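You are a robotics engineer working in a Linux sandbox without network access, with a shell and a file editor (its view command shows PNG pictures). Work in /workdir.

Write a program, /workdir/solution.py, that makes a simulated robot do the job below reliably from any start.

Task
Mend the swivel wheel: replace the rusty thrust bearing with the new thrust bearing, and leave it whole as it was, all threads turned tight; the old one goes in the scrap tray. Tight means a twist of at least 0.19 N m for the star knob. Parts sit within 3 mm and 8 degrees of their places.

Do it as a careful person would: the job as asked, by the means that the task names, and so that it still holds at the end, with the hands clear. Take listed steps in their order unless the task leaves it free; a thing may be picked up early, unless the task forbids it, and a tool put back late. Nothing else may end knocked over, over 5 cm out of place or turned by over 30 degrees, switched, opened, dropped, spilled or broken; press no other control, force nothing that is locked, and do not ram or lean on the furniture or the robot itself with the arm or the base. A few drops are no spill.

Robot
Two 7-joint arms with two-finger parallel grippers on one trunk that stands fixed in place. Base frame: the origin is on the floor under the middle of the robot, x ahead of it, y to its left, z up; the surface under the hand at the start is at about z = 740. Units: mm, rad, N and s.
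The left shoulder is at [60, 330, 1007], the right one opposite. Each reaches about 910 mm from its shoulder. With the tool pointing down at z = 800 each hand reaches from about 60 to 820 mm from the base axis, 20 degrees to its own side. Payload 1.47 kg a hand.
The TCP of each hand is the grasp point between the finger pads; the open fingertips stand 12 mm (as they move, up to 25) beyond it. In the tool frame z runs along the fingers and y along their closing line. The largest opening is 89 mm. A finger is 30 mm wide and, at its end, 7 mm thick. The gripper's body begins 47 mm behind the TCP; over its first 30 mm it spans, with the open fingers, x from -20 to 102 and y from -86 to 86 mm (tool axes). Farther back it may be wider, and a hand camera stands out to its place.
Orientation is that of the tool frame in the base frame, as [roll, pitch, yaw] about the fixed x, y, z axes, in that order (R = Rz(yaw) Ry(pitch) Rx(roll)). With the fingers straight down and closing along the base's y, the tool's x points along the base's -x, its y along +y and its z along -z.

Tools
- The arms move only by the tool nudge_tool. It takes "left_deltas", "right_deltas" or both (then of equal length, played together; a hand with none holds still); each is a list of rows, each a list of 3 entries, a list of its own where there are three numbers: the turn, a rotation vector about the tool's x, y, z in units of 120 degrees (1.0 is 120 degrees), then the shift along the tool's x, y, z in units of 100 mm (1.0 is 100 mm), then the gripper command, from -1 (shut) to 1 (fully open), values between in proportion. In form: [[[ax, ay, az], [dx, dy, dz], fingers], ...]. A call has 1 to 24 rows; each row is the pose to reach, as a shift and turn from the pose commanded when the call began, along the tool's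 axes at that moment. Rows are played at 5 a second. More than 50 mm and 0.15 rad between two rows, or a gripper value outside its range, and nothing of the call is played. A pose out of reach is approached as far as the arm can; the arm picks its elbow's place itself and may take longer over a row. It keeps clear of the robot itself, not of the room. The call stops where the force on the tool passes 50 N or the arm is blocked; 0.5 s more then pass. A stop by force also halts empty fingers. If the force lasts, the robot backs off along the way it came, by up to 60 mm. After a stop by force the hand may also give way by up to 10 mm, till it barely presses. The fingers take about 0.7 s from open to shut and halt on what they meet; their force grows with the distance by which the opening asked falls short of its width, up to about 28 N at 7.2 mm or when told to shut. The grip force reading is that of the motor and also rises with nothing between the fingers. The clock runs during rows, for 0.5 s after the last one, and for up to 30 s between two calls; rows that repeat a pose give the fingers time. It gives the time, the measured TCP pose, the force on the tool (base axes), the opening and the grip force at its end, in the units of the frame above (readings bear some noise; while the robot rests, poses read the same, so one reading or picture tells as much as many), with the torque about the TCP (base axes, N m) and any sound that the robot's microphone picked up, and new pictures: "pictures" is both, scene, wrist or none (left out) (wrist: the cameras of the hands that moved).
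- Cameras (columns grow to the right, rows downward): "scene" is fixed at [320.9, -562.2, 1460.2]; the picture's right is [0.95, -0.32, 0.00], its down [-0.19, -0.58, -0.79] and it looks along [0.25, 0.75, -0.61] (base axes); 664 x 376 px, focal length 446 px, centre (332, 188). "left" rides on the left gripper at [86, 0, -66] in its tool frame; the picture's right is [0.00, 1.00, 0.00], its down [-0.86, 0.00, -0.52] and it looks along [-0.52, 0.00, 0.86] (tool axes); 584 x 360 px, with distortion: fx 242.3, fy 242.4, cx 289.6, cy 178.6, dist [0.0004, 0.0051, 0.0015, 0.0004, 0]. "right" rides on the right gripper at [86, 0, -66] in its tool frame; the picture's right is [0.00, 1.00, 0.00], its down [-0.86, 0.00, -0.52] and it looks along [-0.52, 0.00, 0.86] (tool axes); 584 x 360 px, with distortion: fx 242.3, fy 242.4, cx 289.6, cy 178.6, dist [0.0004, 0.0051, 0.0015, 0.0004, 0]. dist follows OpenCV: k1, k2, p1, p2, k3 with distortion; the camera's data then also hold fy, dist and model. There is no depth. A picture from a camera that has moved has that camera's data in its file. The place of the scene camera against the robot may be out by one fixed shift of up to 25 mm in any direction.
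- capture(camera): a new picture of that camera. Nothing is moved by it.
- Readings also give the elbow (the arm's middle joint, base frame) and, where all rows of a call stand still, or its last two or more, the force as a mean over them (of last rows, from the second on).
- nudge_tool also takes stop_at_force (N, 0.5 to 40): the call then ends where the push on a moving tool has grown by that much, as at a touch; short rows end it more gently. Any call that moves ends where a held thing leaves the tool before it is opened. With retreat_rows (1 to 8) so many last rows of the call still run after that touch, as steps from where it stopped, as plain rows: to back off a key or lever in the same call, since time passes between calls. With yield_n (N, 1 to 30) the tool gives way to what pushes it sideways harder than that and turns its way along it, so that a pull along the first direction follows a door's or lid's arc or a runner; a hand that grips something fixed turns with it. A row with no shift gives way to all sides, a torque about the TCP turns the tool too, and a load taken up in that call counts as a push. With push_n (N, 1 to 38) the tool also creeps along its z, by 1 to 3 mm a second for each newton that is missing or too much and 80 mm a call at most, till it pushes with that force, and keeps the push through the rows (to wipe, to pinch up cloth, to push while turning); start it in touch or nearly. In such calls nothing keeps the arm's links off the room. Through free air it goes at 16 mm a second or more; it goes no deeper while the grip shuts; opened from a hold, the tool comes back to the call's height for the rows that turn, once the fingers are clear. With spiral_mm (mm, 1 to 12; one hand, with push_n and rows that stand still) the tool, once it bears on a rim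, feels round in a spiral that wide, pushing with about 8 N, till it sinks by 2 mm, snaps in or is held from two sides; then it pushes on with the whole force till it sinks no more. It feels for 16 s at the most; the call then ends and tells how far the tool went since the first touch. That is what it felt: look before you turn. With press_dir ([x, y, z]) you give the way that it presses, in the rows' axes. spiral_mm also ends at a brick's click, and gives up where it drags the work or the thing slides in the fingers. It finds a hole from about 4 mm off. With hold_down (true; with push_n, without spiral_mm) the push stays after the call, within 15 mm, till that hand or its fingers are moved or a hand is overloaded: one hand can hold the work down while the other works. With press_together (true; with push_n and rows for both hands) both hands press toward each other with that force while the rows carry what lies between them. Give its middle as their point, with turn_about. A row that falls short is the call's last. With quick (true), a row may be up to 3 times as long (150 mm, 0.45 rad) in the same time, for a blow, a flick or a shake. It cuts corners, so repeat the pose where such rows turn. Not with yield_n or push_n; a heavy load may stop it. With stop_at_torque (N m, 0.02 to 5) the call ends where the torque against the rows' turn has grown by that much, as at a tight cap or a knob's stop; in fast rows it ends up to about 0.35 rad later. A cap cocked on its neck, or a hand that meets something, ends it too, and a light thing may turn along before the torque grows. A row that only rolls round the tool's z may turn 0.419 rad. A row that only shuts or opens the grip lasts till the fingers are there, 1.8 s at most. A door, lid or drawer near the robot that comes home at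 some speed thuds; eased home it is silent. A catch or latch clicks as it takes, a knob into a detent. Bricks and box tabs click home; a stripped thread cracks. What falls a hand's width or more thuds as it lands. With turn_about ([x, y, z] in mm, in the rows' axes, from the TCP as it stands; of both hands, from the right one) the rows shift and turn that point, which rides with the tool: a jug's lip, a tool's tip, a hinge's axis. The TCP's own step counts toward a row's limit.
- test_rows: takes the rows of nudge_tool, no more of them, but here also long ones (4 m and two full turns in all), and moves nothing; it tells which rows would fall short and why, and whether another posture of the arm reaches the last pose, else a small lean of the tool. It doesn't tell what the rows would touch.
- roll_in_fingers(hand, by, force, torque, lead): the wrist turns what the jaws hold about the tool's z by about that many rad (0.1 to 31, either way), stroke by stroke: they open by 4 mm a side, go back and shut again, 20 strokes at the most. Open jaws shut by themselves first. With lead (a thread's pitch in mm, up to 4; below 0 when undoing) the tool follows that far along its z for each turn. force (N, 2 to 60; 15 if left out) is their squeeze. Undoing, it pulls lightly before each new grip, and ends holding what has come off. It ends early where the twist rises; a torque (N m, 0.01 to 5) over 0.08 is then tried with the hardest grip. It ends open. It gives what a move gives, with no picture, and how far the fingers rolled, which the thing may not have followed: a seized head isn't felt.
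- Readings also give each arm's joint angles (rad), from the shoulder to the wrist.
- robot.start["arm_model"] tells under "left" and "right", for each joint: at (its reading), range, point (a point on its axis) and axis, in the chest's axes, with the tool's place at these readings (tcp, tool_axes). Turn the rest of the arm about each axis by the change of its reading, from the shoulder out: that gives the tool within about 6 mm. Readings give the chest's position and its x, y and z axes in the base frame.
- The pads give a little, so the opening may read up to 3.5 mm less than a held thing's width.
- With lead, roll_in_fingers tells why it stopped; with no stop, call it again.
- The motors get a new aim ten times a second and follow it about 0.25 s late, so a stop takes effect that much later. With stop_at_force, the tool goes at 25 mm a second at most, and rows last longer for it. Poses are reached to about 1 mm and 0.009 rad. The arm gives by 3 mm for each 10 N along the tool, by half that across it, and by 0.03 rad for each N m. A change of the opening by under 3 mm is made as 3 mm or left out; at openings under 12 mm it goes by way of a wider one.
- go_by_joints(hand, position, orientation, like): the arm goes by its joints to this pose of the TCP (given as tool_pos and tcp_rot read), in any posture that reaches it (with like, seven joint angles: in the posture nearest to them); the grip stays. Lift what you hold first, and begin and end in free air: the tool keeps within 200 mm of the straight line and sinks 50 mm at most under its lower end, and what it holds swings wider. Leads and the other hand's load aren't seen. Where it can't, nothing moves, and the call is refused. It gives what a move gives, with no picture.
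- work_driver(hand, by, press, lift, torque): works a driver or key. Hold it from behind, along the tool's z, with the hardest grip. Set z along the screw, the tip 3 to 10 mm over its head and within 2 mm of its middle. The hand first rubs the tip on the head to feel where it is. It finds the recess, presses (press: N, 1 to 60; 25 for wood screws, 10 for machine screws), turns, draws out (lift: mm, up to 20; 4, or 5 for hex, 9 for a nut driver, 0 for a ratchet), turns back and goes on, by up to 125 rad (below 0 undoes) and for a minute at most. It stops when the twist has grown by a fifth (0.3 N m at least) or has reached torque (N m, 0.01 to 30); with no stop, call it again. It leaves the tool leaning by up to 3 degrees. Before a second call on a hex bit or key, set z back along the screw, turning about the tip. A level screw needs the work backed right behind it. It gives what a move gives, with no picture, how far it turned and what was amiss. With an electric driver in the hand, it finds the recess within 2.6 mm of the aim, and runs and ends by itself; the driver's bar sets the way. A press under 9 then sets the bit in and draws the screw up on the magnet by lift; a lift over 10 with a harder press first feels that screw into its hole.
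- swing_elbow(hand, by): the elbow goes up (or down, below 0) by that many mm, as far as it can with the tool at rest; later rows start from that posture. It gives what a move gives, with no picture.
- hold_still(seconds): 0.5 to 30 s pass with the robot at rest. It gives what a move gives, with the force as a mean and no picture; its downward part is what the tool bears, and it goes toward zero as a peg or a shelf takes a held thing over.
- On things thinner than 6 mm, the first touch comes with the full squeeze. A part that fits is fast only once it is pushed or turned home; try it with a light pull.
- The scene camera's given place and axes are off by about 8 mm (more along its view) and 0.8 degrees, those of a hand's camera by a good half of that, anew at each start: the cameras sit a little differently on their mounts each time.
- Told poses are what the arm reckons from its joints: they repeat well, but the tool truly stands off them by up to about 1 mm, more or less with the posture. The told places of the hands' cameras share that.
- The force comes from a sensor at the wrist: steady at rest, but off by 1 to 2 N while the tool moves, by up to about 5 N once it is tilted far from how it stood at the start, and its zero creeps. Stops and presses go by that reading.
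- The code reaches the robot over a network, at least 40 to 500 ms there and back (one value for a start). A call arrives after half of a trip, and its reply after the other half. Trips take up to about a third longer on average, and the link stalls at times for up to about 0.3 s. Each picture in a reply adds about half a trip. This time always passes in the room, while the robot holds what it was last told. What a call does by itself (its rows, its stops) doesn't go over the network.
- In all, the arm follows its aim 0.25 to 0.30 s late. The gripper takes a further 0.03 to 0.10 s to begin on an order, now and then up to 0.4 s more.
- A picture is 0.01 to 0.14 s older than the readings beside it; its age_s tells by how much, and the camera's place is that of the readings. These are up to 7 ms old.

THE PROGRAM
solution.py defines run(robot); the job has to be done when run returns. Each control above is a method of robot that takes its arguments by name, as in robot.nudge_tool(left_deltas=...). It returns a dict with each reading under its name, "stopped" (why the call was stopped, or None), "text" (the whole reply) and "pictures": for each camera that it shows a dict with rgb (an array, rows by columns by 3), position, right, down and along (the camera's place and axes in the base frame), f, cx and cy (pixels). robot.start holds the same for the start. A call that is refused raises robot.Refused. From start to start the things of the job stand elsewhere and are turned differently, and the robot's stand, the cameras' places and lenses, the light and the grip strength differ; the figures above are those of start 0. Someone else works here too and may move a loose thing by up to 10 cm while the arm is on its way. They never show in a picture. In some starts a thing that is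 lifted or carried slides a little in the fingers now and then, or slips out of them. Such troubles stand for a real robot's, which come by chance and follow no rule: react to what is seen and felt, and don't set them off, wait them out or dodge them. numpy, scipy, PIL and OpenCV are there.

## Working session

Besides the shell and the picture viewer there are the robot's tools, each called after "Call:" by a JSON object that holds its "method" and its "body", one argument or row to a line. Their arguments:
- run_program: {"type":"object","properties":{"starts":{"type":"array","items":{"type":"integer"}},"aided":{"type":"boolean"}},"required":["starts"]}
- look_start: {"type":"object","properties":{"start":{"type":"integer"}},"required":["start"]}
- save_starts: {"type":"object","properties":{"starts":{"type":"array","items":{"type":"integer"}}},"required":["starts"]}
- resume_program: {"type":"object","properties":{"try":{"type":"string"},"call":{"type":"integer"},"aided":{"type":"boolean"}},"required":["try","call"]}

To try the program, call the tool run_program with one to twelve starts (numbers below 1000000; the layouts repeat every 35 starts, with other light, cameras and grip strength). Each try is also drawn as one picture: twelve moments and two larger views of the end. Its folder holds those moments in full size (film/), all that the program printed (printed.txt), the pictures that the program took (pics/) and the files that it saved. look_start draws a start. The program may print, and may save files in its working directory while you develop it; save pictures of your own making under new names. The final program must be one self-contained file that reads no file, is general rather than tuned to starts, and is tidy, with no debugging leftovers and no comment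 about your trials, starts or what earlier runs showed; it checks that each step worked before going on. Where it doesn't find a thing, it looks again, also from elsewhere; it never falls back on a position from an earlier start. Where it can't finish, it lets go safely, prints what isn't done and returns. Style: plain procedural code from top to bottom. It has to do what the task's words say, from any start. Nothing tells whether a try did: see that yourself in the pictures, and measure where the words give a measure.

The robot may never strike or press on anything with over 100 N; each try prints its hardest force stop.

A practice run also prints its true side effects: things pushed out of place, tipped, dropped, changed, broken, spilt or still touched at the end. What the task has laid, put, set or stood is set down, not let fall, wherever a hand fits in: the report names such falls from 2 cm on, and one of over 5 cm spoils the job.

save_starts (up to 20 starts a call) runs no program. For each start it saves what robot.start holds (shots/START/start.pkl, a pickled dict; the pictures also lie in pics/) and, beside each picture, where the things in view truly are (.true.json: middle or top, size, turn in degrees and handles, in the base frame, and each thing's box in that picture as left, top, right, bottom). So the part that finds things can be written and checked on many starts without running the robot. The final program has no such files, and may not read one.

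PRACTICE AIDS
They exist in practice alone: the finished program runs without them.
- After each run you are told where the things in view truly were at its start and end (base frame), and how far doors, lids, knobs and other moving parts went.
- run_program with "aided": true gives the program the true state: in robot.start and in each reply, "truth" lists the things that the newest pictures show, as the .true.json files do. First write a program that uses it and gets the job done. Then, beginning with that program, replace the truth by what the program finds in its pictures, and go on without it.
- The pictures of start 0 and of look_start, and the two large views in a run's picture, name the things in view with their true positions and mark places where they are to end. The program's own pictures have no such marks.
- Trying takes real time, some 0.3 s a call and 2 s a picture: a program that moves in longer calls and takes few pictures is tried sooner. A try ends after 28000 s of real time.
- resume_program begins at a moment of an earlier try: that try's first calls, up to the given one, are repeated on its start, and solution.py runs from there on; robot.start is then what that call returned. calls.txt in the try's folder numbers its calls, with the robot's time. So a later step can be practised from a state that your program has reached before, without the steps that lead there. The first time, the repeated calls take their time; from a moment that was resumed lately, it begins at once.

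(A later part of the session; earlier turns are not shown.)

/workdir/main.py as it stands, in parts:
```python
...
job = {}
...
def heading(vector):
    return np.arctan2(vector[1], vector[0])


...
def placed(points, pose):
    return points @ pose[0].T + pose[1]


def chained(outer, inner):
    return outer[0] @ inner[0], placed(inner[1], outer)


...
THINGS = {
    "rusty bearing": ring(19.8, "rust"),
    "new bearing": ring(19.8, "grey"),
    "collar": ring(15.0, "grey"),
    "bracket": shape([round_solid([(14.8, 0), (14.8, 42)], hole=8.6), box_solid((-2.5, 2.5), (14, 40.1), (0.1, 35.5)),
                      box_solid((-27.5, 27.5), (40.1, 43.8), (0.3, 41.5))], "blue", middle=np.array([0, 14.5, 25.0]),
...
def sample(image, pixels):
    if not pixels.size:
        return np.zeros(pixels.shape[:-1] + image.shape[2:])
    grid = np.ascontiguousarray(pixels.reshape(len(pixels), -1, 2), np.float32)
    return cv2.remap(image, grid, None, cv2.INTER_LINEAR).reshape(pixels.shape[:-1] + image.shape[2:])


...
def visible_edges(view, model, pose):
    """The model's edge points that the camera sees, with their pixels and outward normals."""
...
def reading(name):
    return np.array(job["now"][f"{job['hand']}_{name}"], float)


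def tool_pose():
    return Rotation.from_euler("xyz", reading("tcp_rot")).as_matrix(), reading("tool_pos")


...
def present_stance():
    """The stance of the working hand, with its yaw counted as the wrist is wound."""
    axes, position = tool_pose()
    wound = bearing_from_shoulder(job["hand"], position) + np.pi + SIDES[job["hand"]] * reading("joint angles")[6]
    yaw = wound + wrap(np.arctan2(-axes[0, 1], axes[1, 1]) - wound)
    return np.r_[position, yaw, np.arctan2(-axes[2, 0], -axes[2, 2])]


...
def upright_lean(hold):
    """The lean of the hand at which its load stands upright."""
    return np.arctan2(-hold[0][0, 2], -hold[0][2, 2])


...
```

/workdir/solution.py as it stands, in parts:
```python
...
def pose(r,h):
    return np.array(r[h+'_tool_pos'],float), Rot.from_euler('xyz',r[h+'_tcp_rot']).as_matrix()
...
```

```bash
cd /workdir && cat > dbg.py <<'EOF'


# ======== debug tail
import pickle as _pk, copy as _cp, time as _tm, traceback as _tb
np.set_printoptions(precision=1, suppress=True, linewidth=220)
_D = {"n": 0, "truth": {}, "rec": [], "f": None, "depth": 0, "pic": None}
_NAMES = {"rusty bearing": "rusty thrust bearing", "new bearing": "new thrust bearing", "collar": "height collar",
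          "bracket": "swivel bracket", "knob": "star knob", "tray": "scrap tray"}


def _log(*a):
    if _D["f"]:
        print(f"{_D['n']:3d} {job['now']['time']:6.1f}", "  " * _D["depth"] + " ".join(str(x) for x in a), file=_D["f"], flush=True)


def _st(s):
    return f"[{s[0]:.1f} {s[1]:.1f} {s[2]:.1f} y{np.degrees(s[3]):.0f} l{s[4]:.2f}]"


def _centre(name, pose):
    c = placed(THINGS[name]["corners"], pose)
    return (c.min(0) + c.max(0)) / 2


def _err(name, pose):
    t = _D["truth"].get(_NAMES[name])
    tilt = np.degrees(np.arccos(np.clip(pose[0][2, 2], -1, 1)))
    s = f"at {_centre(name, pose)} tilt {tilt:.0f}"
    return s + (f" ERR {_centre(name, pose) - t['centre']} ttilt {t.get('tilt')}" if t else "")


class _Proxy:
    def __init__(self, robot):
        self._r, self.start, self.Refused = robot, robot.start, robot.Refused

    def __getattr__(self, control):
        def call(**k):
            try:
                r = getattr(self._r, control)(**k)
            except self._r.Refused as e:
                _log("REFUSED", control, e)
                raise
            _D["n"] += 1
            if r.get("truth"):
                _D["truth"] = {t["name"]: t for t in r["truth"]}
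            if r.get("pictures"):
                _D["pic"] = (_D["n"], list(r["pictures"])[0])
            if "time" in r:
                job["now"] = r
                o = {a: b for a, b in k.items() if not a.endswith("deltas")}
                n = len(k.get("left_deltas") or k.get("right_deltas") or [])
                _log(".", job["hand"][0], "" if control == "nudge_tool" else control, n, o or "", _st(present_stance()), "w", reading("grip_width"),
                     "F", reading("contact_force"), f"Tz {reading('wrist_torque')[2]:.2f}", ("STOP " + r["stopped"]) if r["stopped"] else "",
                     ("SOUND " + str(r["sound"])) if r.get("sound") else "")
                extra = [l for l in r["text"].split("\n") if not l.startswith(("left_", "right_", "chest", "time"))]
                if any(w in r["text"] for w in ("thud", "click", "crack", "short")) or control == "roll_in_fingers":
                    _log("  TEXT", " | ".join(extra)[:400])
            return r
        return call


def _state():
    s = {k: _cp.deepcopy(v) for k, v in job.items() if k not in ("robot", "now") and not k.startswith("first")}
    s["now"] = {k: v for k, v in job["now"].items() if k not in ("pictures", "text", "arm_model")}
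    return s


def _wrap(fname, before=None, after=None, record=False):
    inner = globals()[fname]

    def outer(*a, **k):
        if record:
            _D["rec"].append({"f": fname, "args": [x for x in a if isinstance(x, str)], "job": _state(), "pic": _D["pic"], "truth": _D["truth"]})
        if before:
            _log(fname, before(*a, **k))
        _D["depth"] += bool(before)
        t0 = _tm.process_time()
        try:
            r = inner(*a, **k)
        except Mishap as e:
            _log("!!", fname, e)
            raise
        finally:
            _D["depth"] -= bool(before)
        if after:
            _log("=", fname, after(r, *a, **k), f"({_tm.process_time() - t0:.1f}s)")
        return r
    globals()[fname] = outer


def _colour(view, name, pose):
    _, px, nr = visible_edges(view, THINGS[name], pose)
    px = px - 2.5 * nr
    fr = sample(view["free"], px)
    return (sample(view["colours"][THINGS[name]["colour"]], px) * fr).sum() / max(fr.sum(), 1)


_seek = seek


def seek(*a, **k):
    r = _seek(*a, **k)
    _D.setdefault("shares", []).append(round(r[1], 2))
    return r


def _shares():
    return _D.pop("shares", [])


_wrap("accept", after=lambda r, v, n, p, s: f"{n} {r} share {s:.2f} col {_colour(v, n, p):.2f} {_err(n, p)} {_shares() and ''}")
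_wrap("measure_hold", record=True, after=lambda r, v: f"{job['held']} {_shares()} mid {placed(THINGS[job['held']]['middle'], job['hold'])} up {upright_lean(job['hold']):.2f} "
      + _err(job["held"], chained(tool_pose(), job["hold"])))
_wrap("see_loose", record=True)
_wrap("see_on_stem", record=True)
_wrap("calibrate", before=lambda: job["hand"], after=lambda r: job["mounts"][job["hand"]][1])
_wrap("measure_stack", before=lambda g: g, after=lambda r, g: (r, _shares(), job["stack"] and (job["stack"][1], round(np.degrees(heading(job["stack"][0][:, 0])), 1), _err("knob", job["places"]["knob"]))))
_wrap("plan_pick", after=lambda r, n, g: f"{n} {r[0]} {_st(r[1])} w {r[2]:.1f}")
for _f in ("find", "transfer", "pick", "put"):
    _wrap(_f, before=lambda *a: a)
for _f in ("unscrew", "tighten", "withdraw", "back_off", "let_go"):
    _wrap(_f, before=lambda *a: "")
for _f in ("start_thread", "feels_tight"):
    _wrap(_f, before=lambda *a: "", after=lambda r, *a: r)
_run = run


def run(robot):
    _D.update(n=0, rec=[], f=open("log.txt", "w"), depth=0, truth={t["name"]: t for t in robot.start.get("truth") or []})
    try:
        _run(_Proxy(robot))
    except Exception:
        _log(_tb.format_exc())
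        raise
    finally:
        _pk.dump(_D["rec"], open("rec.pkl", "wb"))
        _D["f"].close()
EOF
cat > mk.sh <<'EOF'
cd /workdir && cat main.py dbg.py > solution.py && python3 -c "import solution" && echo built
EOF
bash mk.sh
```

```text
built
```

Call:
{"method": "run_program", "body": {
  "starts": [0],
  "aided": true
}}

```text
start 0: the program ran to its end; ended at 906 s after 358 calls; force stops 0; side effects: none; picture: runs/011_start0/film.png
truly, at the start (base frame, mm): new thrust bearing middle [594.0, 264.0, 758.0], turned -144.0 degrees; swivel bracket middle [575.0, 115.0, 898.0], turned -90.0 degrees; height collar middle [575.0, 100.0, 925.0], turned -90.0 degrees; star knob middle [575.0, 100.0, 945.0], turned -90.0 degrees; rusty thrust bearing middle [575.0, 100.0, 871.0], turned -90.0 degrees; scrap top [575.0, -125.0, 756.0], turned -90.0 degrees; swivel wheel fork middle [575.0, 68.0, 848.0], turned -90.0 degrees
truly, at the end (base frame, mm): new thrust bearing middle [575.0, 101.0, 871.0], turned -169.0 degrees; swivel bracket middle [575.0, 115.0, 898.0], turned -90.0 degrees; height collar middle [799.0, 282.0, 746.0], turned 83.0 degrees; star knob middle [380.0, 260.0, 753.0], turned 20.0 degrees; rusty thrust bearing middle [576.0, -124.0, 762.0], turned -60.0 degrees; scrap top [575.0, -125.0, 756.0], turned -90.0 degrees
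Trying again: there is no room to take the new bearing.
Trying again: the hand fell short: out of reach.
the hand fell short: out of reach
Trying again: the hand fell short: out of reach.
the hand fell short: out of reach
Trying again: the hand fell short: out of reach.
the hand fell short: out of reach
Trying again: the hand fell short: out of reach.
the hand fell short: out of reach
Trying again: the hand fell short: out of reach.
the hand fell short: out of reach
Trying again: the hand fell short: out of reach.
the hand fell short: out of reach
Trying again: the hand fell short: out of reach.
the hand fell short: out of reach
Trying again: the hand fell short: out of reach.
Stopped: the collar couldn't be brought to the stem. Not done: collar to the stem, knob to the stem, tightening the knob.
```

```bash
cd /workdir; ls runs/011_start0; grep -v ' \. ' runs/011_start0/log.txt | cut -c1-190 | head -190
```

```text
calls.txt
film
film.png
log.txt
pics
printed.txt
rec.pkl
solution.py
  1    3.2 calibrate left
  6   10.3 = calibrate [ 93.6   4.8 -71.4] (0.8s)
  6   10.3 measure_stack [575.  90. 865.]
 14   26.4 = measure_stack (True, [0.82], (array([574.8, 100.5, 866.3]), np.float64(0.0), 'at [573.3 100.5 946.1] tilt 0 ERR [-1.7  0.5  1.1] ttilt 0')) (0.6s)
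 14   26.4 find ('tray',)
 17   32.0   = accept tray True share 0.69 col 0.81 at [ 572.7 -130.4  757.7] tilt 0 ERR [-2.3 -5.4 -8.3] ttilt 0  (0.0s)
 17   32.0 find ('new bearing',)
 20   38.8   = accept new bearing False share 0.52 col 0.06 at [ 665.  -199.4  761. ] tilt 90 ERR [  71.  -463.4    3. ] ttilt 0  (0.0s)
 25   52.1   = accept new bearing False share 0.21 col 0.10 at [246.8 637.3 759.5] tilt 0 ERR [-347.2  373.3    1.5] ttilt 0  (0.0s)
 27   57.7   = accept new bearing True share 0.47 col 0.81 at [585.4 264.1 747.4] tilt 0 ERR [ -8.6   0.1 -10.6] ttilt 0  (0.0s)
 27   57.7 transfer ('knob', 'table')
 27   57.7   unscrew 
 32  133.9       TEXT fingers rolled: -15.882 | strokes: 6
 34  197.3       TEXT fingers rolled: -12.566 | strokes: 5
 36  258.8       TEXT fingers rolled: -12.217 | strokes: 5 | stopped: it has come off its thread and is still held
 38  261.1     = measure_hold knob [0.87] mid [-0.6 -0.1 20.3] up -0.00 at [574.8  99.1 970.8] tilt 0 ERR [-0.2 -1.9 -0.2] ttilt 0 (0.1s)
 38  261.1   put ('knob', 'table')
 41  266.7     = measure_hold knob [0.95] mid [-0.5 -0.2 20.2] up -0.00 at [380.5 102.  799.5] tilt 0 ERR [0.5 1.  0.5] ttilt 0 (0.1s)
 43  270.0     = measure_hold knob [0.95] mid [-0.5 -0.2 20.2] up -0.00 at [380.  180.9 799.2] tilt 0 ERR [0.  0.9 0.2] ttilt 0 (0.1s)
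 45  273.8     = measure_hold knob [0.95] mid [-0.6  0.  20.3] up -0.00 at [381.4  20.  798.2] tilt 0 ERR [ 1.4 -1.   0.2] ttilt 0 (0.1s)
 47  278.4     = measure_hold knob [0.96] mid [-0.4  0.  20.1] up -0.00 at [381.5 260.6 800.2] tilt 0 ERR [ 1.5 -0.4  0.2] ttilt 0 (0.1s)
 49  285.7     let_go 
 52  290.7     = accept knob True share 0.71 col 0.81 at [381.5 259.4 753.9] tilt 0 ERR [ 1.5 -0.6  0.9] ttilt 0  (0.0s)
 52  290.7 transfer ('collar', 'table')
 52  290.7   pick ('collar', 'table')
 52  290.7     = plan_pick collar left [574.8 100.5 946.9 y-90 l0.00] w 30.0 (0.8s)
 55  297.1     = accept collar True share 0.65 col 0.83 at [574.9 100.4 926.1] tilt 0 ERR [-0.1  0.4  1.1] ttilt 0  (0.0s)
 55  297.1     = plan_pick collar left [574.9 100.4 946.7 y-90 l0.00] w 30.0 (0.7s)
 60  306.8     = measure_hold collar [0.58, 0.7] mid [-3.6 -0.3 24.3] up -0.07 at [574.5  96.6 962.4] tilt 4 ERR [-0.5 -3.4 -2.6] ttilt 0 (0.1s)
 60  306.8   put ('collar', 'table')
 63  312.9     = measure_hold collar [0.69, 0.71] mid [-5.4 -0.1 25.1] up -0.07 at [379.3 -62.8 790.9] tilt 0 ERR [-0.7 -4.8 -5.1] ttilt 4 (0.1s)
 65  317.0     = measure_hold collar [0.71, 0.72] mid [-5.5 -0.  25.3] up -0.07 at [320.7 139.4 791.3] tilt 0 ERR [-0.3 -5.6 -4.7] ttilt 4 (0.1s)
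 68  325.2     let_go 
 71  330.1     = accept collar True share 0.76 col 0.79 at [319.3 143.9 746.7] tilt 0 ERR [ 0.3 -0.1  0.7] ttilt 0  (0.0s)
 71  330.1 transfer ('bracket', 'table')
 71  330.1   pick ('bracket', 'table')
 71  330.1     = plan_pick bracket left [574.8 115.0 915.5 y-180 l0.00] w 58.6 (0.2s)
 75  337.8     = accept bracket True share 0.59 col 0.42 at [573.6 115.2 898. ] tilt 0 ERR [-1.4  0.2  0. ] ttilt 0  (0.0s)
 75  337.8     = plan_pick bracket left [573.6 115.2 914.3 y-180 l0.00] w 58.7 (0.2s)
 80  348.5     = measure_hold bracket [0.43, 0.44] mid [-0.2 -0.2 12.9] up 0.00 at [573.6 115.4 976.4] tilt 0 ERR [-1.4  0.4 -0.6] ttilt 0 (0.2s)
 80  348.5   put ('bracket', 'table')
 83  354.8     = measure_hold bracket [0.54, 0.54] mid [-0.2 -0.2 13. ] up 0.00 at [300.7  39.4 807.5] tilt 0 ERR [-1.3  0.4 -0.5] ttilt 0 (0.2s)
 85  358.1     = measure_hold bracket [0.56, 0.56] mid [-0.2 -0.2 13. ] up 0.00 at [299.7 -39.4 807.9] tilt 0 ERR [-1.3  0.6 -0.1] ttilt 0 (0.2s)
 87  361.8     = measure_hold bracket [0.45, 0.45] mid [-0.2 -0.1 12.9] up 0.00 at [ 380.  -139.6  807.3] tilt 1 ERR [-1.   0.4 -0.7] ttilt 1 (0.2s)
 89  365.1     = measure_hold bracket [0.6, 0.61] mid [-0.2 -0.2 13. ] up 0.00 at [ 300.3 -120.6  808.1] tilt 0 ERR [-1.7  0.4  0.1] ttilt 0 (0.2s)
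 91  368.8     = measure_hold bracket [0.51, 0.51] mid [-0.2 -0.1 12.9] up 0.00 at [ 380.1 -219.5  807.3] tilt 0 ERR [-1.9  0.5  0.3] ttilt 0 (0.2s)
 93  372.2     = measure_hold bracket [0.64, 0.64] mid [-0.2 -0.2 13. ] up 0.00 at [ 299.9 -200.1  807.2] tilt 0 ERR [-1.1 -0.1 -0.8] ttilt 0 (0.2s)
 95  375.6     = measure_hold bracket [0.55, 0.54] mid [-0.1 -0.1 12.8] up 0.00 at [ 338.8 -279.   808.3] tilt 0 ERR [-1.2  0.   0.3] ttilt 1 (0.2s)
 97  382.4     = measure_hold bracket [0.49, 0.49] mid [ 0.1 -0.  12.5] up 0.00 at [300.1 338.9 808.7] tilt 0 ERR [-0.9 -0.1 -0.3] ttilt 0 (0.2s)
 99  389.8     let_go 
102  394.7     = accept bracket True share 0.65 col 0.57 at [299.9 340.4 761.2] tilt 0 ERR [-1.1  0.4  0.2] ttilt 0  (0.0s)
102  394.7 transfer ('rusty bearing', 'tray')
102  394.7   pick ('rusty bearing', 'tray')
102  394.7     = plan_pick rusty bearing left [567.9 100.5 895.9 y-180 l-0.78] w 39.6 (0.6s)
106  403.8     = accept rusty bearing True share 0.48 col 0.54 at [574.3 100.8 874.1] tilt 0 ERR [-0.7 -0.2  3.1] ttilt 0  (0.0s)
106  403.8     = plan_pick rusty bearing left [567.4 100.8 897.7 y-180 l-0.78] w 39.6 (0.6s)
111  415.6     = measure_hold rusty bearing [0.66, 0.7] mid [-15.2  -0.1  24.9] up -0.78 at [574.2 100.5 957.2] tilt 0 ERR [-0.8  0.5 -1.8] ttilt 0 (0.2s)
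111  415.6   put ('rusty bearing', 'tray')
115  422.4     = measure_hold rusty bearing [0.75] mid [-14.6   0.1  24.7] up -0.78 at [ 573.4 -130.2  799.1] tilt 0 ERR [-0.6 -0.2 -0.9] ttilt 0 (0.0s)
115  422.4     = accept tray True share 0.73 col 0.79 at [ 575.5 -122.6  755.4] tilt 0 ERR [  0.5   2.4 -10.6] ttilt 0  (0.0s)
117  428.6     let_go 
120  433.4     = accept rusty bearing True share 0.67 col 1.00 at [ 575.1 -123.3  759.9] tilt 0 ERR [-0.9  0.7 -2.1] ttilt 0  (0.0s)
120  433.4 transfer ('new bearing', 'stem')
120  433.4   pick ('new bearing', 'stem')
120  433.4     !! plan_pick there is no room to take the new bearing
120  433.4     !! pick there is no room to take the new bearing
120  433.4   back_off 
120  433.4     let_go 
122  437.0   find ('new bearing',)
126  444.9     = accept new bearing True share 0.81 col 0.88 at [593.7 264.7 759.1] tilt 0 ERR [-0.3  0.7  1.1] ttilt 0  (0.0s)
126  444.9   pick ('new bearing', 'stem')
126  444.9     = plan_pick new bearing left [593.7 264.7 779.1 y-150 l0.00] w 39.5 (0.8s)
128  448.5     = accept new bearing True share 0.78 col 0.80 at [593.4 264.5 758.7] tilt 0 ERR [-0.6  0.5  0.7] ttilt 0  (0.0s)
128  448.5     = plan_pick new bearing left [593.4 264.5 778.8 y-150 l0.00] w 39.5 (0.8s)
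133  458.5     = measure_hold new bearing [0.63, 0.67] mid [-2.4  0.  21.9] up -0.01 at [591.2 263.8 796.2] tilt 0 ERR [-1.8 -1.2 -1.8] ttilt 0 (0.1s)
133  458.5   put ('new bearing', 'stem')
136  463.8     = measure_hold new bearing [0.57, 0.65] mid [-2.5  0.2 22.6] up -0.01 at [575.  100.  961.6] tilt 0 ERR [-2.  -1.  -2.4] ttilt 0 (0.1s)
140  472.2     = measure_hold new bearing [0.57, 0.62] mid [-3.1 -0.  21.3] up -0.01 at [573.8  99.9 963.4] tilt 0 ERR [-2.2 -1.1 -0.6] ttilt 5 (0.1s)
142  474.4     = measure_hold new bearing [0.56, 0.62] mid [-2.9 -0.  21.2] up -0.01 at [575.3 100.8 963. ] tilt 0 ERR [-2.7 -1.2 -0. ] ttilt 4 (0.1s)
146  482.6     = measure_hold new bearing [0.59, 0.63] mid [-2.8 -0.  21. ] up -0.01 at [574.6 101.  962.8] tilt 0 ERR [-2.4 -1.  -0.2] ttilt 6 (0.1s)
148  484.8     = measure_hold new bearing [0.59, 0.62] mid [-2.8 -0.  21. ] up -0.01 at [574.3 100.  962.6] tilt 0 ERR [-2.7 -1.  -0.4] ttilt 6 (0.1s)
152  491.5     = measure_hold new bearing [0.54, 0.66] mid [-2.1  0.1 21.3] up -0.18 at [577.2 100.5 961.7] tilt 10 ERR [-1.8 -0.5 -0.3] ttilt 8 (0.1s)
156  495.8     = measure_hold new bearing [0.53, 0.65] mid [-8.1 -0.1 26.7] up -0.28 at [570.7  97.9 955.8] tilt 6 ERR [-5.3 -3.1 -7.2] ttilt 2 (0.1s)
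160  502.9     = measure_hold new bearing [0.68, 0.69] mid [-8.5 -0.1 27.2] up -0.28 at [573.  101.  961.6] tilt 0 ERR [-5.  -3.  -8.4] ttilt 7 (0.1s)
162  505.1     = measure_hold new bearing [0.65, 0.68] mid [-9.5 -0.2 28.2] up -0.28 at [574.2 100.  961. ] tilt 0 ERR [ -5.8  -3.  -10. ] ttilt 7 (0.2s)
166  512.6     = measure_hold new bearing [0.6, 0.68] mid [-6.5 -0.2 25.5] up -0.28 at [576.9 103.1 965.8] tilt 0 ERR [-4.1 -1.9 -6.2] ttilt 4 (0.1s)
168  515.3     = measure_hold new bearing [0.66, 0.68] mid [-5.  -0.1 24. ] up -0.28 at [576.  101.8 964.5] tilt 0 ERR [-2.  -2.2 -4.5] ttilt 5 (0.1s)
170  518.4     = measure_hold new bearing [0.59, 0.64] mid [-5.4 -0.2 24.5] up -0.28 at [574.1 100.2 961.4] tilt 0 ERR [-3.9 -0.8 -5.6] ttilt 4 (0.1s)
174  526.9     = measure_hold new bearing [0.62, 0.62] mid [-3.  -0.1 22.5] up -0.28 at [576.6  99.3 964.3] tilt 0 ERR [-2.4  0.3 -2.7] ttilt 4 (0.1s)
176  534.2       TEXT left hand out of reach, approached as far as the arm can: row 1 (row 1: the arm would meet the other arm; short by 29.0 mm and 0.017 rad) | left joints allow a turn abo
176  534.2     !! put the hand fell short: out of reach
176  534.2   back_off 
177  537.7       TEXT left hand out of reach, approached as far as the arm can: row 4 (row 4: the arm is stretched; short by 5.0 mm and 0.0 rad) | left joints allow a turn about the tool's z
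177  537.7   put ('new bearing', 'stem')
179  542.8     = measure_hold new bearing [0.6, 0.69] mid [-2.4  0.  22.1] up -0.28 at [574.6 100.1 963.5] tilt 0 ERR [-1.4  0.1 -1.5] ttilt 5 (0.1s)
182  554.2     let_go 
185  559.0     = accept new bearing True share 0.57 col 0.79 at [575.  100.9 872.4] tilt 0 ERR [-0.   0.9  1.4] ttilt 0  (0.0s)
185  559.0 transfer ('bracket', 'stem')
185  559.0   pick ('bracket', 'stem')
185  559.0     = plan_pick bracket left [299.9 340.4 777.3 y-180 l0.00] w 58.8 (0.2s)
189  567.0     = accept bracket True share 0.67 col 0.58 at [299.8 340.5 761.1] tilt 0 ERR [-1.2  0.5  0.1] ttilt 0  (0.0s)
189  567.0     = plan_pick bracket left [299.8 340.5 777.2 y-180 l0.00] w 58.8 (0.2s)
194  576.5     = measure_hold bracket [0.49, 0.5] mid [ 0.  -0.1 12.5] up 0.00 at [299.3 340.4 800.8] tilt 0 ERR [-1.7 -0.6 -0.2] ttilt 0 (0.2s)
194  576.5   put ('bracket', 'stem')
197  583.1     = measure_hold bracket [0.41, 0.41] mid [-0.1 -0.1 12.6] up 0.00 at [575.2 115.4 976.4] tilt 0 ERR [-0.8  0.4 -0.6] ttilt 0 (0.2s)
201  591.3     = measure_hold bracket [0.4, 0.42] mid [-0.1 -0.1 12.6] up 0.00 at [574.6 115.2 976.7] tilt 0 ERR [-1.4  0.2 -0.3] ttilt 0 (0.2s)
203  593.6     = measure_hold bracket [0.39, 0.41] mid [-0.1 -0.1 12.5] up 0.00 at [574.9 114.7 977.6] tilt 0 ERR [-1.1  0.7 -0.4] ttilt 0 (0.2s)
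207  601.8     = measure_hold bracket [0.41, 0.43] mid [-0.1 -0.1 12.6] up 0.00 at [574.7 114.5 977. ] tilt 0 ERR [-1.3  0.5  0. ] ttilt 0 (0.2s)
209  604.1     = measure_hold bracket [0.4, 0.41] mid [-0.2 -0.1 12.6] up 0.00 at [574.5 114.8 977.3] tilt 0 ERR [-1.5  0.8 -0.7] ttilt 0 (0.2s)
213  612.0     = measure_hold bracket [0.42, 0.43] mid [-0.1 -0.1 12.5] up 0.00 at [576.3 114.8 977.9] tilt 0 ERR [-0.7 -0.2 -0.1] ttilt 0 (0.2s)
215  614.3     = measure_hold bracket [0.43, 0.44] mid [-0.1 -0.1 12.6] up 0.00 at [575.6 115.4 976.9] tilt 0 ERR [-0.4  0.4 -0.1] ttilt 0 (0.2s)
218  625.8     let_go 
221  630.6     = accept bracket True share 0.62 col 0.42 at [573.7 114.9 897.9] tilt 0 ERR [-1.3 -0.1 -0.1] ttilt 0  (0.0s)
221  630.6 transfer ('collar', 'stem')
221  630.6   pick ('collar', 'stem')
221  630.6     = plan_pick collar left [319.3 143.9 767.2 y-180 l0.00] w 30.1 (0.9s)
224  637.2     = accept collar True share 0.69 col 0.76 at [318.9 144.3 746.7] tilt 0 ERR [-0.1  0.3  0.7] ttilt 0  (0.0s)
224  637.2     = plan_pick collar left [318.9 144.3 767.2 y-180 l0.00] w 30.1 (0.9s)
229  646.9     = measure_hold collar [0.63, 0.7] mid [-3.1 -0.2 23.9] up 0.00 at [316.1 144.2 783.1] tilt 0 ERR [-2.9  0.2 -2.9] ttilt 0 (0.1s)
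229  646.9   put ('collar', 'stem')
232  652.7     = measure_hold collar [0.6, 0.6] mid [-4.2 -0.1 25.6] up 0.00 at [573.8 100.8 961.4] tilt 0 ERR [-4.2  0.8 -3.6] ttilt 0 (0.1s)
236  659.6     = measure_hold collar [0.57, 0.59] mid [-4.5 -0.1 25.9] up 0.00 at [573.7 101.  961.9] tilt 0 ERR [-4.3  0.  -4.1] ttilt 1 (0.1s)
238  661.8     = measure_hold collar [0.6, 0.61] mid [-3.7 -0.1 25.2] up 0.00 at [576.6 100.5 963.4] tilt 0 ERR [-3.4  0.5 -3.6] ttilt 0 (0.1s)
242  668.6     = measure_hold collar [0.59, 0.6] mid [-4.5 -0.1 25.9] up 0.00 at [573.8 100.9 961.2] tilt 0 ERR [-4.2  0.9 -4.8] ttilt 1 (0.1s)
244  670.8     = measure_hold collar [0.59, 0.61] mid [-4.1 -0.1 25.5] up 0.00 at [575.2 100.4 962.8] tilt 0 ERR [-3.8  0.4 -4.2] ttilt 0 (0.1s)
246  675.4     let_go 
247  676.6         TEXT left joints allow a turn about the tool's z of: [3.316, -3.316] | heard: thud
249  680.3     = accept collar False share 0.40 col 0.52 at [574.5 100.6 926.6] tilt 0 ERR [-224.5 -181.4  180.6] ttilt 180  (0.0s)
249  680.3     = accept collar True share 0.67 col 0.99 at [447.9 102.7 756.2] tilt 90 ERR [-351.1 -179.3   10.2] ttilt 180  (0.0s)
249  680.3   pick ('collar', 'stem')
249  680.3     = plan_pick collar left [447.9 101.4 782.6 y-90 l0.45] w 30.0 (0.1s)
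252  687.9     = accept collar False share 0.47 col 0.16 at [ 470.6 -154.2  756.3] tilt 90 ERR [-328.4 -436.2   10.3] ttilt 180  (0.0s)
252  687.9     find ('collar',)
254  691.4       = accept collar False share 0.66 col 0.22 at [ 469.5 -172.6  756.4] tilt 90 ERR [-329.5 -454.6   10.4] ttilt 180  (0.0s)
259  700.4       = accept collar False share 0.63 col 0.06 at [ 663.2 -204.4  756.3] tilt 90 ERR [-135.8 -486.4   10.3] ttilt 180  (0.0s)
263  709.4       = accept collar False share 0.37 col 0.94 at [825.  339.3 756.3] tilt 90 ERR [26.  57.3 10.3] ttilt 180  (0.0s)
268  718.3       = accept collar False share 0.27 col 0.29 at [365.  267.9 756.2] tilt 90 ERR [-434.   -14.1   10.2] ttilt 180  (0.0s)
270  726.7       calibrate right
275  734.4       = calibrate [ 86.   -0.7 -69.5] (0.5s)
279  748.8       = accept collar False share 0.23 col 0.32 at [668.3 636.1 756.4] tilt 90 ERR [-130.7  354.1   10.4] ttilt 180  (0.0s)
281  754.2         TEXT right hand out of reach, approached as far as the arm can: row 7 (row 7: the arm is stretched; short by 10.0 mm and 0.052 rad) | right joints allow a turn about the t
282  755.2         TEXT right hand out of reach, approached as far as the arm can: row 1 (row 1: the arm is stretched; short by 10.0 mm and 0.052 rad) | right joints allow a turn about the t
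282  755.2       !! find the hand fell short: out of reach
282  755.2     !! pick the hand fell short: out of reach
282  755.2   back_off 
282  755.2     let_go 
284  757.5       TEXT right hand out of reach, approached as far as the arm can: row 2 (row 2: the arm is stretched; short by 6.0 mm and 0.0 rad) | right joints allow a turn about the tool's
284  757.5   find ('collar',)
287  763.8     = accept collar False share 0.39 col 0.12 at [363.6 257.8 756.4] tilt 90 ERR [-435.4  -24.2   10.4] ttilt 180  (0.0s)
287  763.8     = accept collar False share 0.16 col 0.02 at [507.9 397.6 759.2] tilt 0 ERR [-291.1  115.6   13.2] ttilt 180  (0.0s)
294  778.6       TEXT right hand out of reach, approached as far as the arm can: row 20 (row 20: the arm is stretched; short by 25.0 mm and 0.087 rad) | right joints allow a turn about the t
294  778.6     !! find the hand fell short: out of reach
294  778.6   back_off 
294  778.6     let_go 
296  781.2       TEXT right hand out of reach, approached as far as the arm can: row 4 (row 4: the arm is stretched; short by 5.0 mm and 0.0 rad) | right joints allow a turn about the tool's
296  781.2   find ('collar',)
299  786.3     = accept collar False share 0.41 col 0.18 at [370.1 247.7 756.2] tilt 90 ERR [-428.9  -34.3   10.2] ttilt 180  (0.0s)
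304  795.1     = accept collar False share 0.18 col 0.99 at [ 693.6 -562.3  756.3] tilt 90 ERR [-105.4 -844.3   10.3] ttilt 180  (0.0s)
306  802.0       TEXT right hand out of reach, approached as far as the arm can: row 17 (row 17: the arm is stretched; short by 13.0 mm and 0.017 rad) | right joints allow a turn about the t
306  802.0     !! find the hand fell short: out of reach
306  802.0   back_off 
306  802.0     let_go 
308  804.5       TEXT right hand out of reach, approached as far as the arm can: row 4 (row 4: the arm is stretched; short by 5.0 mm and 0.0 rad) | right joints allow a turn about the tool's
308  804.5   find ('collar',)
311  809.4     = accept collar False share 0.42 col 0.18 at [370.1 247.6 756.2] tilt 90 ERR [-428.9  -34.4   10.2] ttilt 180  (0.0s)
311  809.4     = accept collar False share 0.20 col 0.09 at [ 465.9 -179.7  756.2] tilt 90 ERR [-333.1 -461.7   10.2] ttilt 180  (0.0s)
316  818.5     = accept collar False share 0.17 col 0.97 at [ 699.1 -563.1  756.4] tilt 90 ERR [ -99.9 -845.1   10.4] ttilt 180  (0.0s)
318  825.3       TEXT right hand out of reach, approached as far as the arm can: row 17 (row 17: the arm is stretched; short by 16.0 mm and 0.017 rad) | right joints allow a turn about the t
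318  825.3     !! find the hand fell short: out of reach
318  825.3   back_off 
318  825.3     let_go 
320  827.8       TEXT right hand out of reach, approached as far as the arm can: row 4 (row 4: the arm is stretched; short by 5.0 mm and 0.0 rad) | right joints allow a turn about the tool's
320  827.8   find ('collar',)
323  832.5     = accept collar False share 0.42 col 0.21 at [370.  247.7 756.2] tilt 90 ERR [-429.   -34.3   10.2] ttilt 180  (0.0s)
323  832.5     = accept collar False share 0.20 col 0.10 at [ 465.7 -179.2  756.2] tilt 90 ERR [-333.3 -461.2   10.2] ttilt 180  (0.0s)
328  841.6     = accept collar False share 0.17 col 0.97 at [ 702.4 -534.4  768.2] tilt 90 ERR [ -96.6 -816.4   22.2] ttilt 180  (0.0s)
330  848.2       TEXT right hand out of reach, approached as far as the arm can: row 17 (row 17: the arm is stretched; short by 16.0 mm and 0.017 rad) | right joints allow a turn about the t
330  848.2     !! find the hand fell short: out of reach
330  848.2   back_off 
330  848.2     let_go 
332  850.5       TEXT right hand out of reach, approached as far as the arm can: row 3 (row 3: the arm is stretched; short by 5.0 mm and 0.0 rad) | right joints allow a turn about the tool's
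332  850.5   find ('collar',)
335  855.3     = accept collar False share 0.41 col 0.24 at [370.5 247.7 756.3] tilt 90 ERR [-428.5  -34.3   10.3] ttilt 180  (0.0s)
335  855.3     = accept collar False share 0.21 col 0.09 at [ 465.3 -179.7  756.3] tilt 90 ERR [-333.7 -461.7   10.3] ttilt 180  (0.0s)
340  864.5     = accept collar False share 0.14 col 0.98 at [ 701.7 -561.2  756.5] tilt 90 ERR [ -97.3 -843.2   10.5] ttilt 180  (0.0s)
342  871.8       TEXT right hand out of reach, approached as far as the arm can: row 17 (row 17: the arm is stretched; short by 14.0 mm and 0.017 rad) | right joints allow a turn about the t
342  871.8     !! find the hand fell short: out of reach
342  871.8   back_off 
342  871.8     let_go 
344  874.8       TEXT right hand out of reach, approached as far as the arm can: row 3 (row 3: the arm is stretched; short by 5.0 mm and 0.0 rad) | right joints allow a turn about the tool's
```

View /workdir/runs/011_start0/film.png

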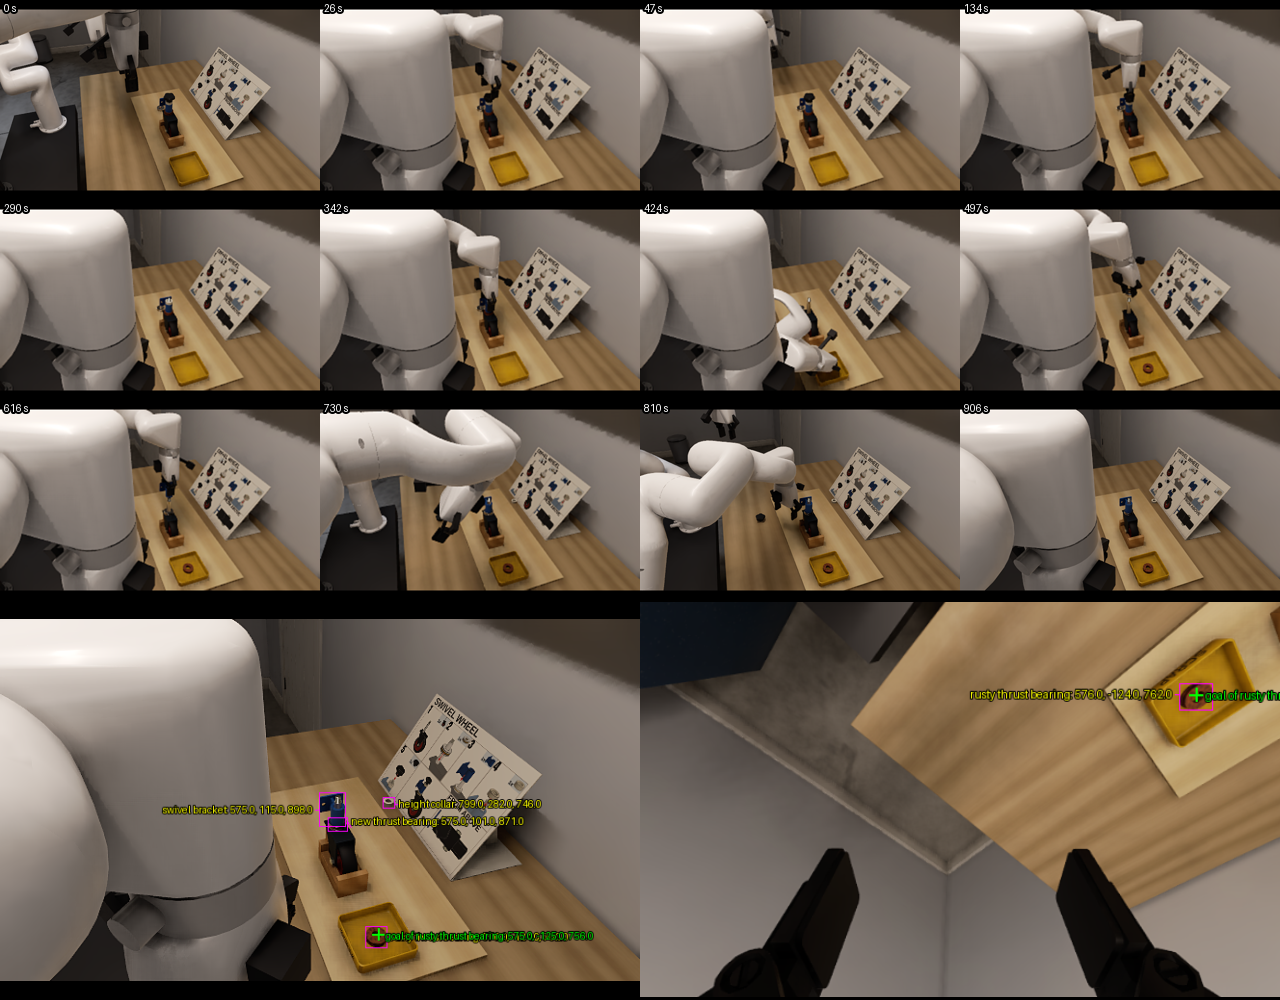

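```bash
cd /workdir && awk '$1>=126 && $1<=186' runs/011_start0/log.txt | grep ' \. ' | sed -E 's/ +/ /g; s/stopped in row [0-9]+ \([a-z]+ hand\): //' | cut -c1-170; echo; awk '$1>=222 && $1<=250' runs/011_start0/log.txt | grep ' \. ' | sed -E 's/ +/ /g; s/stopped in row [0-9]+ \([a-z]+ hand\): //' | cut -c1-170
```

```text
126 444.9 . l 1 {'pictures': 'wrist'} [604.8 282.1 881.3 y210 l0.00] w 68.0 F [0. 0.1 0.3] Tz 0.00 
127 447.6 . l 3 [593.7 265.2 824.4 y210 l0.00] w 56.8 F [-0.3 0.1 0.6] Tz 0.00 
128 448.5 . l 1 {'pictures': 'wrist'} [593.6 265.5 824.6 y210 l0.00] w 56.8 F [0.1 0.1 0.4] Tz 0.00 
129 450.4 . l 1 [593.8 264.0 818.8 y210 l0.00] w 56.8 F [0.2 0.1 0.3] Tz 0.01 
130 453.3 . l 11 {'stop_at_force': 7} [592.9 265.1 778.0 y210 l-0.01] w 56.8 F [0.4 0. 0.2] Tz 0.00 
131 455.0 . l 1 [593.1 264.8 778.4 y210 l-0.01] w 39.6 F [0.2 0. 0.2] Tz 0.01 
132 457.6 . l 9 {'stop_at_force': 10} [593.1 264.8 818.4 y210 l-0.01] w 39.6 F [ 0.2 0.1 -0.5] Tz 0.00 
133 458.5 . l 1 {'pictures': 'wrist'} [593.1 264.9 818.2 y210 l-0.01] w 39.6 F [ 0.2 0.2 -0.6] Tz 0.00 
134 460.8 . l 6 [593.5 265.1 984.5 y210 l-0.01] w 39.6 F [ 0. 0.4 -0.3] Tz 0.00 
135 462.9 . l 6 [576.9 101.7 984.3 y210 l-0.01] w 39.6 F [ 0. 0.1 -0.3] Tz 0.00 
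136 463.8 . l 1 {'pictures': 'wrist'} [576.9 101.3 984.2 y210 l-0.01] w 39.6 F [ 0.1 0.1 -0.4] Tz 0.00 
137 465.1 . l 1 [576.2 101.5 985.3 y210 l-0.01] w 39.6 F [ 0.3 0. -0.6] Tz -0.01 
138 469.3 . l 24 {'stop_at_force': 4} [576.6 102.2 956.9 y210 l-0.01] w 39.6 F [ 0. 0. -0.5] Tz 0.01 STOP the force on the tool changed by as much as was asked; the comma
139 471.3 . l 6 {'stop_at_force': 10} [576.2 101.5 984.8 y210 l-0.01] w 39.6 F [ 0.3 0.2 -0.3] Tz 0.00 
140 472.2 . l 1 {'pictures': 'wrist'} [576.4 101.3 984.8 y210 l-0.01] w 39.6 F [ 0. 0.2 -0.5] Tz 0.01 
141 473.5 . l 1 [577.1 102.2 983.5 y210 l-0.01] w 39.6 F [-0.1 0. -0.7] Tz 0.00 
142 474.4 . l 1 {'pictures': 'wrist'} [577.5 102.2 984.2 y210 l-0.01] w 39.6 F [ 0.1 0. -0.6] Tz 0.01 
143 475.6 . l 1 [577.3 101.8 983.4 y210 l-0.01] w 39.6 F [ 0. 0.2 -0.4] Tz 0.01 
144 479.7 . l 24 {'stop_at_force': 4} [576.0 101.2 955.8 y210 l-0.01] w 39.6 F [-1. 0.1 0.6] Tz 0.01 STOP the force on the tool changed by as much as was asked; the comma
145 481.6 . l 6 {'stop_at_force': 10} [577.0 102.2 984.0 y210 l-0.01] w 39.6 F [ 0.1 0.3 -0.4] Tz 0.00 
146 482.6 . l 1 {'pictures': 'wrist'} [576.9 102.3 983.8 y210 l-0.01] w 39.6 F [ 0.2 0.2 -0.3] Tz 0.01 
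147 483.8 . l 1 [576.6 101.2 983.7 y210 l-0.01] w 39.6 F [ 0. 0.4 -0.5] Tz 0.01 
148 484.8 . l 1 {'pictures': 'wrist'} [576.6 101.3 983.6 y210 l-0.01] w 39.6 F [ 0.1 0.2 -0.3] Tz 0.00 
149 486.1 . l 1 [579.0 101.9 983.2 y210 l-0.01] w 39.6 F [0.3 0. 0.2] Tz 0.00 
150 488.9 . l 24 {'stop_at_force': 4} [578.8 101.4 967.8 y210 l-0.01] w 39.6 F [-0.5 0.4 0.5] Tz 0.00 STOP the force on the tool changed by as much as was asked; the comm
151 490.5 . l 4 {'stop_at_force': 10} [578.7 101.4 983.3 y210 l-0.01] w 39.6 F [-0.2 0.2 -0.6] Tz 0.00 
152 491.5 . l 1 {'pictures': 'wrist'} [578.8 101.5 983.0 y210 l-0.01] w 39.6 F [-0.2 0.1 -0.4] Tz 0.00 
153 492.7 . l 1 [578.7 101.7 986.2 y210 l-0.01] w 39.6 F [-0.1 0.2 -0.4] Tz 0.01 
154 493.9 . l 2 [573.3 99.5 985.9 y210 l-0.19] w 39.6 F [ 0.2 0.4 -0.7] Tz -0.02 
155 494.9 . l 1 [573.5 99.4 983.2 y210 l-0.18] w 39.6 F [-0.2 0.1 -0.4] Tz -0.01 
156 495.8 . l 1 {'pictures': 'wrist'} [573.5 99.3 983.5 y210 l-0.18] w 39.6 F [ 0. 0.2 -0.6] Tz -0.01 
157 497.1 . l 1 [573.3 101.2 988.9 y210 l-0.28] w 39.6 F [ 0.2 0.6 -0.6] Tz -0.02 
158 500.4 . l 24 {'stop_at_force': 4} [573.5 100.8 970.5 y210 l-0.29] w 39.6 F [-0.3 0.6 0.2] Tz -0.03 STOP the force on the tool changed by as much as was asked; the com
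159 501.9 . l 4 {'stop_at_force': 10} [573.4 101.1 990.3 y210 l-0.29] w 39.6 F [ 0.2 0.4 -0.6] Tz -0.02 
160 502.9 . l 1 {'pictures': 'wrist'} [573.5 101.1 990.1 y210 l-0.29] w 39.6 F [ 0.2 0.5 -0.7] Tz -0.02 
161 504.1 . l 1 [575.3 100.5 990.6 y210 l-0.29] w 39.6 F [ 0. 0.2 -0.8] Tz -0.02 
162 505.1 . l 1 {'pictures': 'wrist'} [575.3 100.4 990.7 y210 l-0.29] w 39.6 F [ 0. 0.3 -0.7] Tz -0.02 
163 506.4 . l 1 [575.8 102.3 992.7 y210 l-0.28] w 39.6 F [ 0.2 0.3 -0.7] Tz -0.02 
164 509.9 . l 24 {'stop_at_force': 4} [575.9 101.9 970.6 y210 l-0.28] w 39.6 F [ 0.2 0.3 -0.6] Tz -0.01 STOP the force on the tool changed by as much as was asked; the co
165 511.7 . l 5 {'stop_at_force': 10} [576.2 102.5 992.2 y210 l-0.28] w 39.6 F [ 0. 0.4 -0.6] Tz -0.02 
166 512.6 . l 1 {'pictures': 'wrist'} [576.2 102.6 992.1 y210 l-0.28] w 39.6 F [ 0.1 0.4 -0.6] Tz -0.02 
167 514.4 . l 3 [574.7 100.2 988.8 y225 l-0.29] w 39.6 F [ 0.4 0.3 -0.8] Tz 0.00 
168 515.3 . l 1 {'pictures': 'wrist'} [574.6 100.2 988.9 y225 l-0.29] w 39.6 F [ 0.2 0.2 -0.6] Tz -0.01 
169 517.4 . l 5 [572.3 99.1 986.5 y195 l-0.28] w 39.6 F [ 0. 0. -0.3] Tz 0.00 
170 518.4 . l 1 {'pictures': 'wrist'} [572.6 99.5 986.4 y195 l-0.28] w 39.6 F [ 0. 0.2 -0.4] Tz -0.02 
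171 519.7 . l 1 [573.4 98.0 987.5 y195 l-0.28] w 39.6 F [ 0.1 0. -0.5] Tz -0.01 
172 524.0 . l 24 {'stop_at_force': 4} [573.3 97.8 958.7 y195 l-0.28] w 39.6 F [-0.6 0.7 0.3] Tz -0.01 STOP the force on the tool changed by as much as was asked; the comm
173 526.0 . l 6 {'stop_at_force': 10} [573.3 98.1 987.2 y195 l-0.28] w 39.6 F [-0.1 0.3 -0.7] Tz -0.02 
174 526.9 . l 1 {'pictures': 'wrist'} [573.3 98.3 986.8 y195 l-0.28] w 39.6 F [ 0.1 0.3 -0.6] Tz -0.02 
175 533.2 . l 15 [413.8 -298.1 985.5 y180 l-0.29] w 39.3 F [-0.1 0. -0.8] Tz -0.01 
176 534.2 . l 6 [413.6 -298.2 985.9 y180 l-0.29] w 39.3 F [-0.1 0.1 -0.5] Tz -0.02 
177 537.7 . l 5 {'stop_at_force': 10} [413.8 -296.7 997.5 y180 l-0.29] w 39.3 F [-0.1 0.2 -0.5] Tz -0.01 
178 541.9 . l 15 [570.5 100.5 985.2 y180 l-0.29] w 39.3 F [ 0.2 0.2 -0.5] Tz -0.02 
179 542.8 . l 1 {'pictures': 'wrist'} [570.6 100.1 985.4 y180 l-0.29] w 39.3 F [ 0.2 0.1 -0.7] Tz -0.01 
180 544.0 . l 1 [571.8 100.5 984.2 y180 l-0.28] w 39.3 F [-0.1 0.2 -0.5] Tz -0.01 
181 549.6 . l 24 {'stop_at_force': 4} [570.4 101.0 937.4 y180 l-0.28] w 39.3 F [-0.8 0.2 -0.5] Tz -0.01 
182 554.2 . l 19 {'stop_at_force': 4} [571.3 100.4 899.0 y180 l-0.29] w 39.3 F [-0.9 0.4 -0.6] Tz -0.01 
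183 555.3 . l 1 [571.6 100.2 899.7 y180 l-0.29] w 53.2 F [-0.1 0.1 0.1] Tz 0.00 
184 558.1 . l 10 {'stop_at_force': 10} [571.3 100.2 944.3 y180 l-0.29] w 53.2 F [-0.1 0.2 0. ] Tz -0.01 
185 559.0 . l 1 {'pictures': 'wrist'} [571.3 100.2 944.4 y180 l-0.29] w 53.2 F [-0.2 0.2 0. ] Tz -0.01 
186 560.7 . l 2 [571.0 100.0 976.1 y180 l-0.29] w 76.3 F [-0.2 0.2 -0.1] Tz -0.01 

222 634.5 . l 9 [319.5 144.5 947.5 y180 l-0.01] w 47.6 F [-0.1 -0.1 0.1] Tz 0.02 
223 636.2 . l 5 [318.7 144.4 812.1 y180 l0.01] w 47.6 F [0.1 0.5 0.3] Tz 0.01 
224 637.2 . l 1 {'pictures': 'wrist'} [318.5 143.8 812.4 y180 l0.01] w 47.6 F [-0.1 0.2 0.3] Tz 0.00 
225 639.2 . l 1 [318.8 144.6 806.9 y180 l0.00] w 47.6 F [0. 0. 0.4] Tz 0.02 
226 642.0 . l 10 {'stop_at_force': 7} [319.4 143.7 767.5 y180 l0.00] w 47.6 F [0.2 0. 0.2] Tz 0.01 
227 643.3 . l 1 [319.3 143.9 767.4 y180 l0.00] w 29.2 F [0.1 0. 0.6] Tz 0.01 
228 645.9 . l 9 {'stop_at_force': 10} [319.0 143.7 807.0 y180 l-0.00] w 29.2 F [-0.1 0.2 0.1] Tz 0.01 
229 646.9 . l 1 {'pictures': 'wrist'} [319.1 143.8 807.0 y180 l-0.00] w 29.2 F [0. 0.2 0. ] Tz 0.01 
230 649.2 . l 6 [319.3 144.9 986.4 y180 l-0.00] w 29.2 F [ 0.1 0.1 -0.1] Tz 0.01 
231 651.7 . l 9 [577.6 100.2 986.8 y180 l-0.00] w 29.2 F [-0.1 0. 0. ] Tz 0.01 
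232 652.7 . l 1 {'pictures': 'wrist'} [577.9 100.7 987.0 y180 l-0.00] w 29.2 F [-0.1 0.1 -0.1] Tz 0.00 
233 654.0 . l 1 [579.1 100.3 988.0 y180 l-0.00] w 29.2 F [0. 0.1 0. ] Tz 0.00 
234 657.1 . l 22 {'stop_at_force': 4} [578.3 100.4 969.9 y180 l0.01] w 29.2 F [-0.3 0. 0.2] Tz 0.01 STOP the force on the tool changed by as much as was asked; the comman
235 658.6 . l 4 {'stop_at_force': 10} [578.6 101.1 988.2 y180 l0.01] w 29.2 F [ 0.1 -0.1 0. ] Tz 0.01 
236 659.6 . l 1 {'pictures': 'wrist'} [578.4 100.9 987.7 y180 l0.01] w 29.2 F [0.2 0. 0.1] Tz 0.00 
237 660.9 . l 1 [580.3 100.2 988.2 y180 l0.00] w 29.2 F [0. 0.2 0. ] Tz 0.01 
238 661.8 . l 1 {'pictures': 'wrist'} [580.3 100.4 988.6 y180 l-0.00] w 29.2 F [0.1 0.2 0. ] Tz 0.01 
239 663.1 . l 1 [577.9 100.0 987.5 y180 l-0.00] w 29.2 F [0.1 0.1 0.2] Tz 0.01 
240 666.0 . l 21 {'stop_at_force': 4} [578.4 100.3 970.0 y180 l0.01] w 29.2 F [-0.1 0.2 0.4] Tz 0.01 STOP the force on the tool changed by as much as was asked; the comma
241 667.6 . l 4 {'stop_at_force': 10} [578.5 100.8 987.6 y180 l0.01] w 29.2 F [ 0. -0.1 0.1] Tz 0.01 
242 668.6 . l 1 {'pictures': 'wrist'} [578.4 100.7 987.1 y180 l0.01] w 29.2 F [-0.1 -0.2 0.1] Tz 0.00 
243 669.9 . l 1 [579.1 100.4 988.2 y180 l-0.00] w 29.2 F [0.1 0. 0. ] Tz 0.00 
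244 670.8 . l 1 {'pictures': 'wrist'} [579.2 100.3 988.3 y180 l-0.00] w 29.2 F [ 0.1 0. -0.1] Tz 0.00 
245 672.1 . l 1 [580.5 99.8 988.0 y180 l0.01] w 29.2 F [0. 0. 0.2] Tz 0.01 
246 675.4 . l 22 {'stop_at_force': 4} [580.5 100.2 968.8 y180 l0.01] w 28.7 F [0. 0.2 0.8] Tz 0.01 STOP the force on the tool changed by as much as was asked; the command
247 676.6 . l 1 [580.5 100.2 968.8 y180 l0.01] w 44.0 F [0. 0. 0.3] Tz 0.01 
248 679.3 . l 10 {'stop_at_force': 10} [580.6 101.3 1013.8 y180 l0.01] w 44.4 F [0. 0. 0.3] Tz 0.00 
249 680.3 . l 1 {'pictures': 'wrist'} [580.6 101.2 1013.6 y180 l0.01] w 44.4 F [0.2 0.1 0.3] Tz 0.01 
250 685.0 . l 17 [447.5 100.0 981.2 y270 l0.46] w 48.5 F [-0.1 0.1 0.6] Tz 0.01 
```

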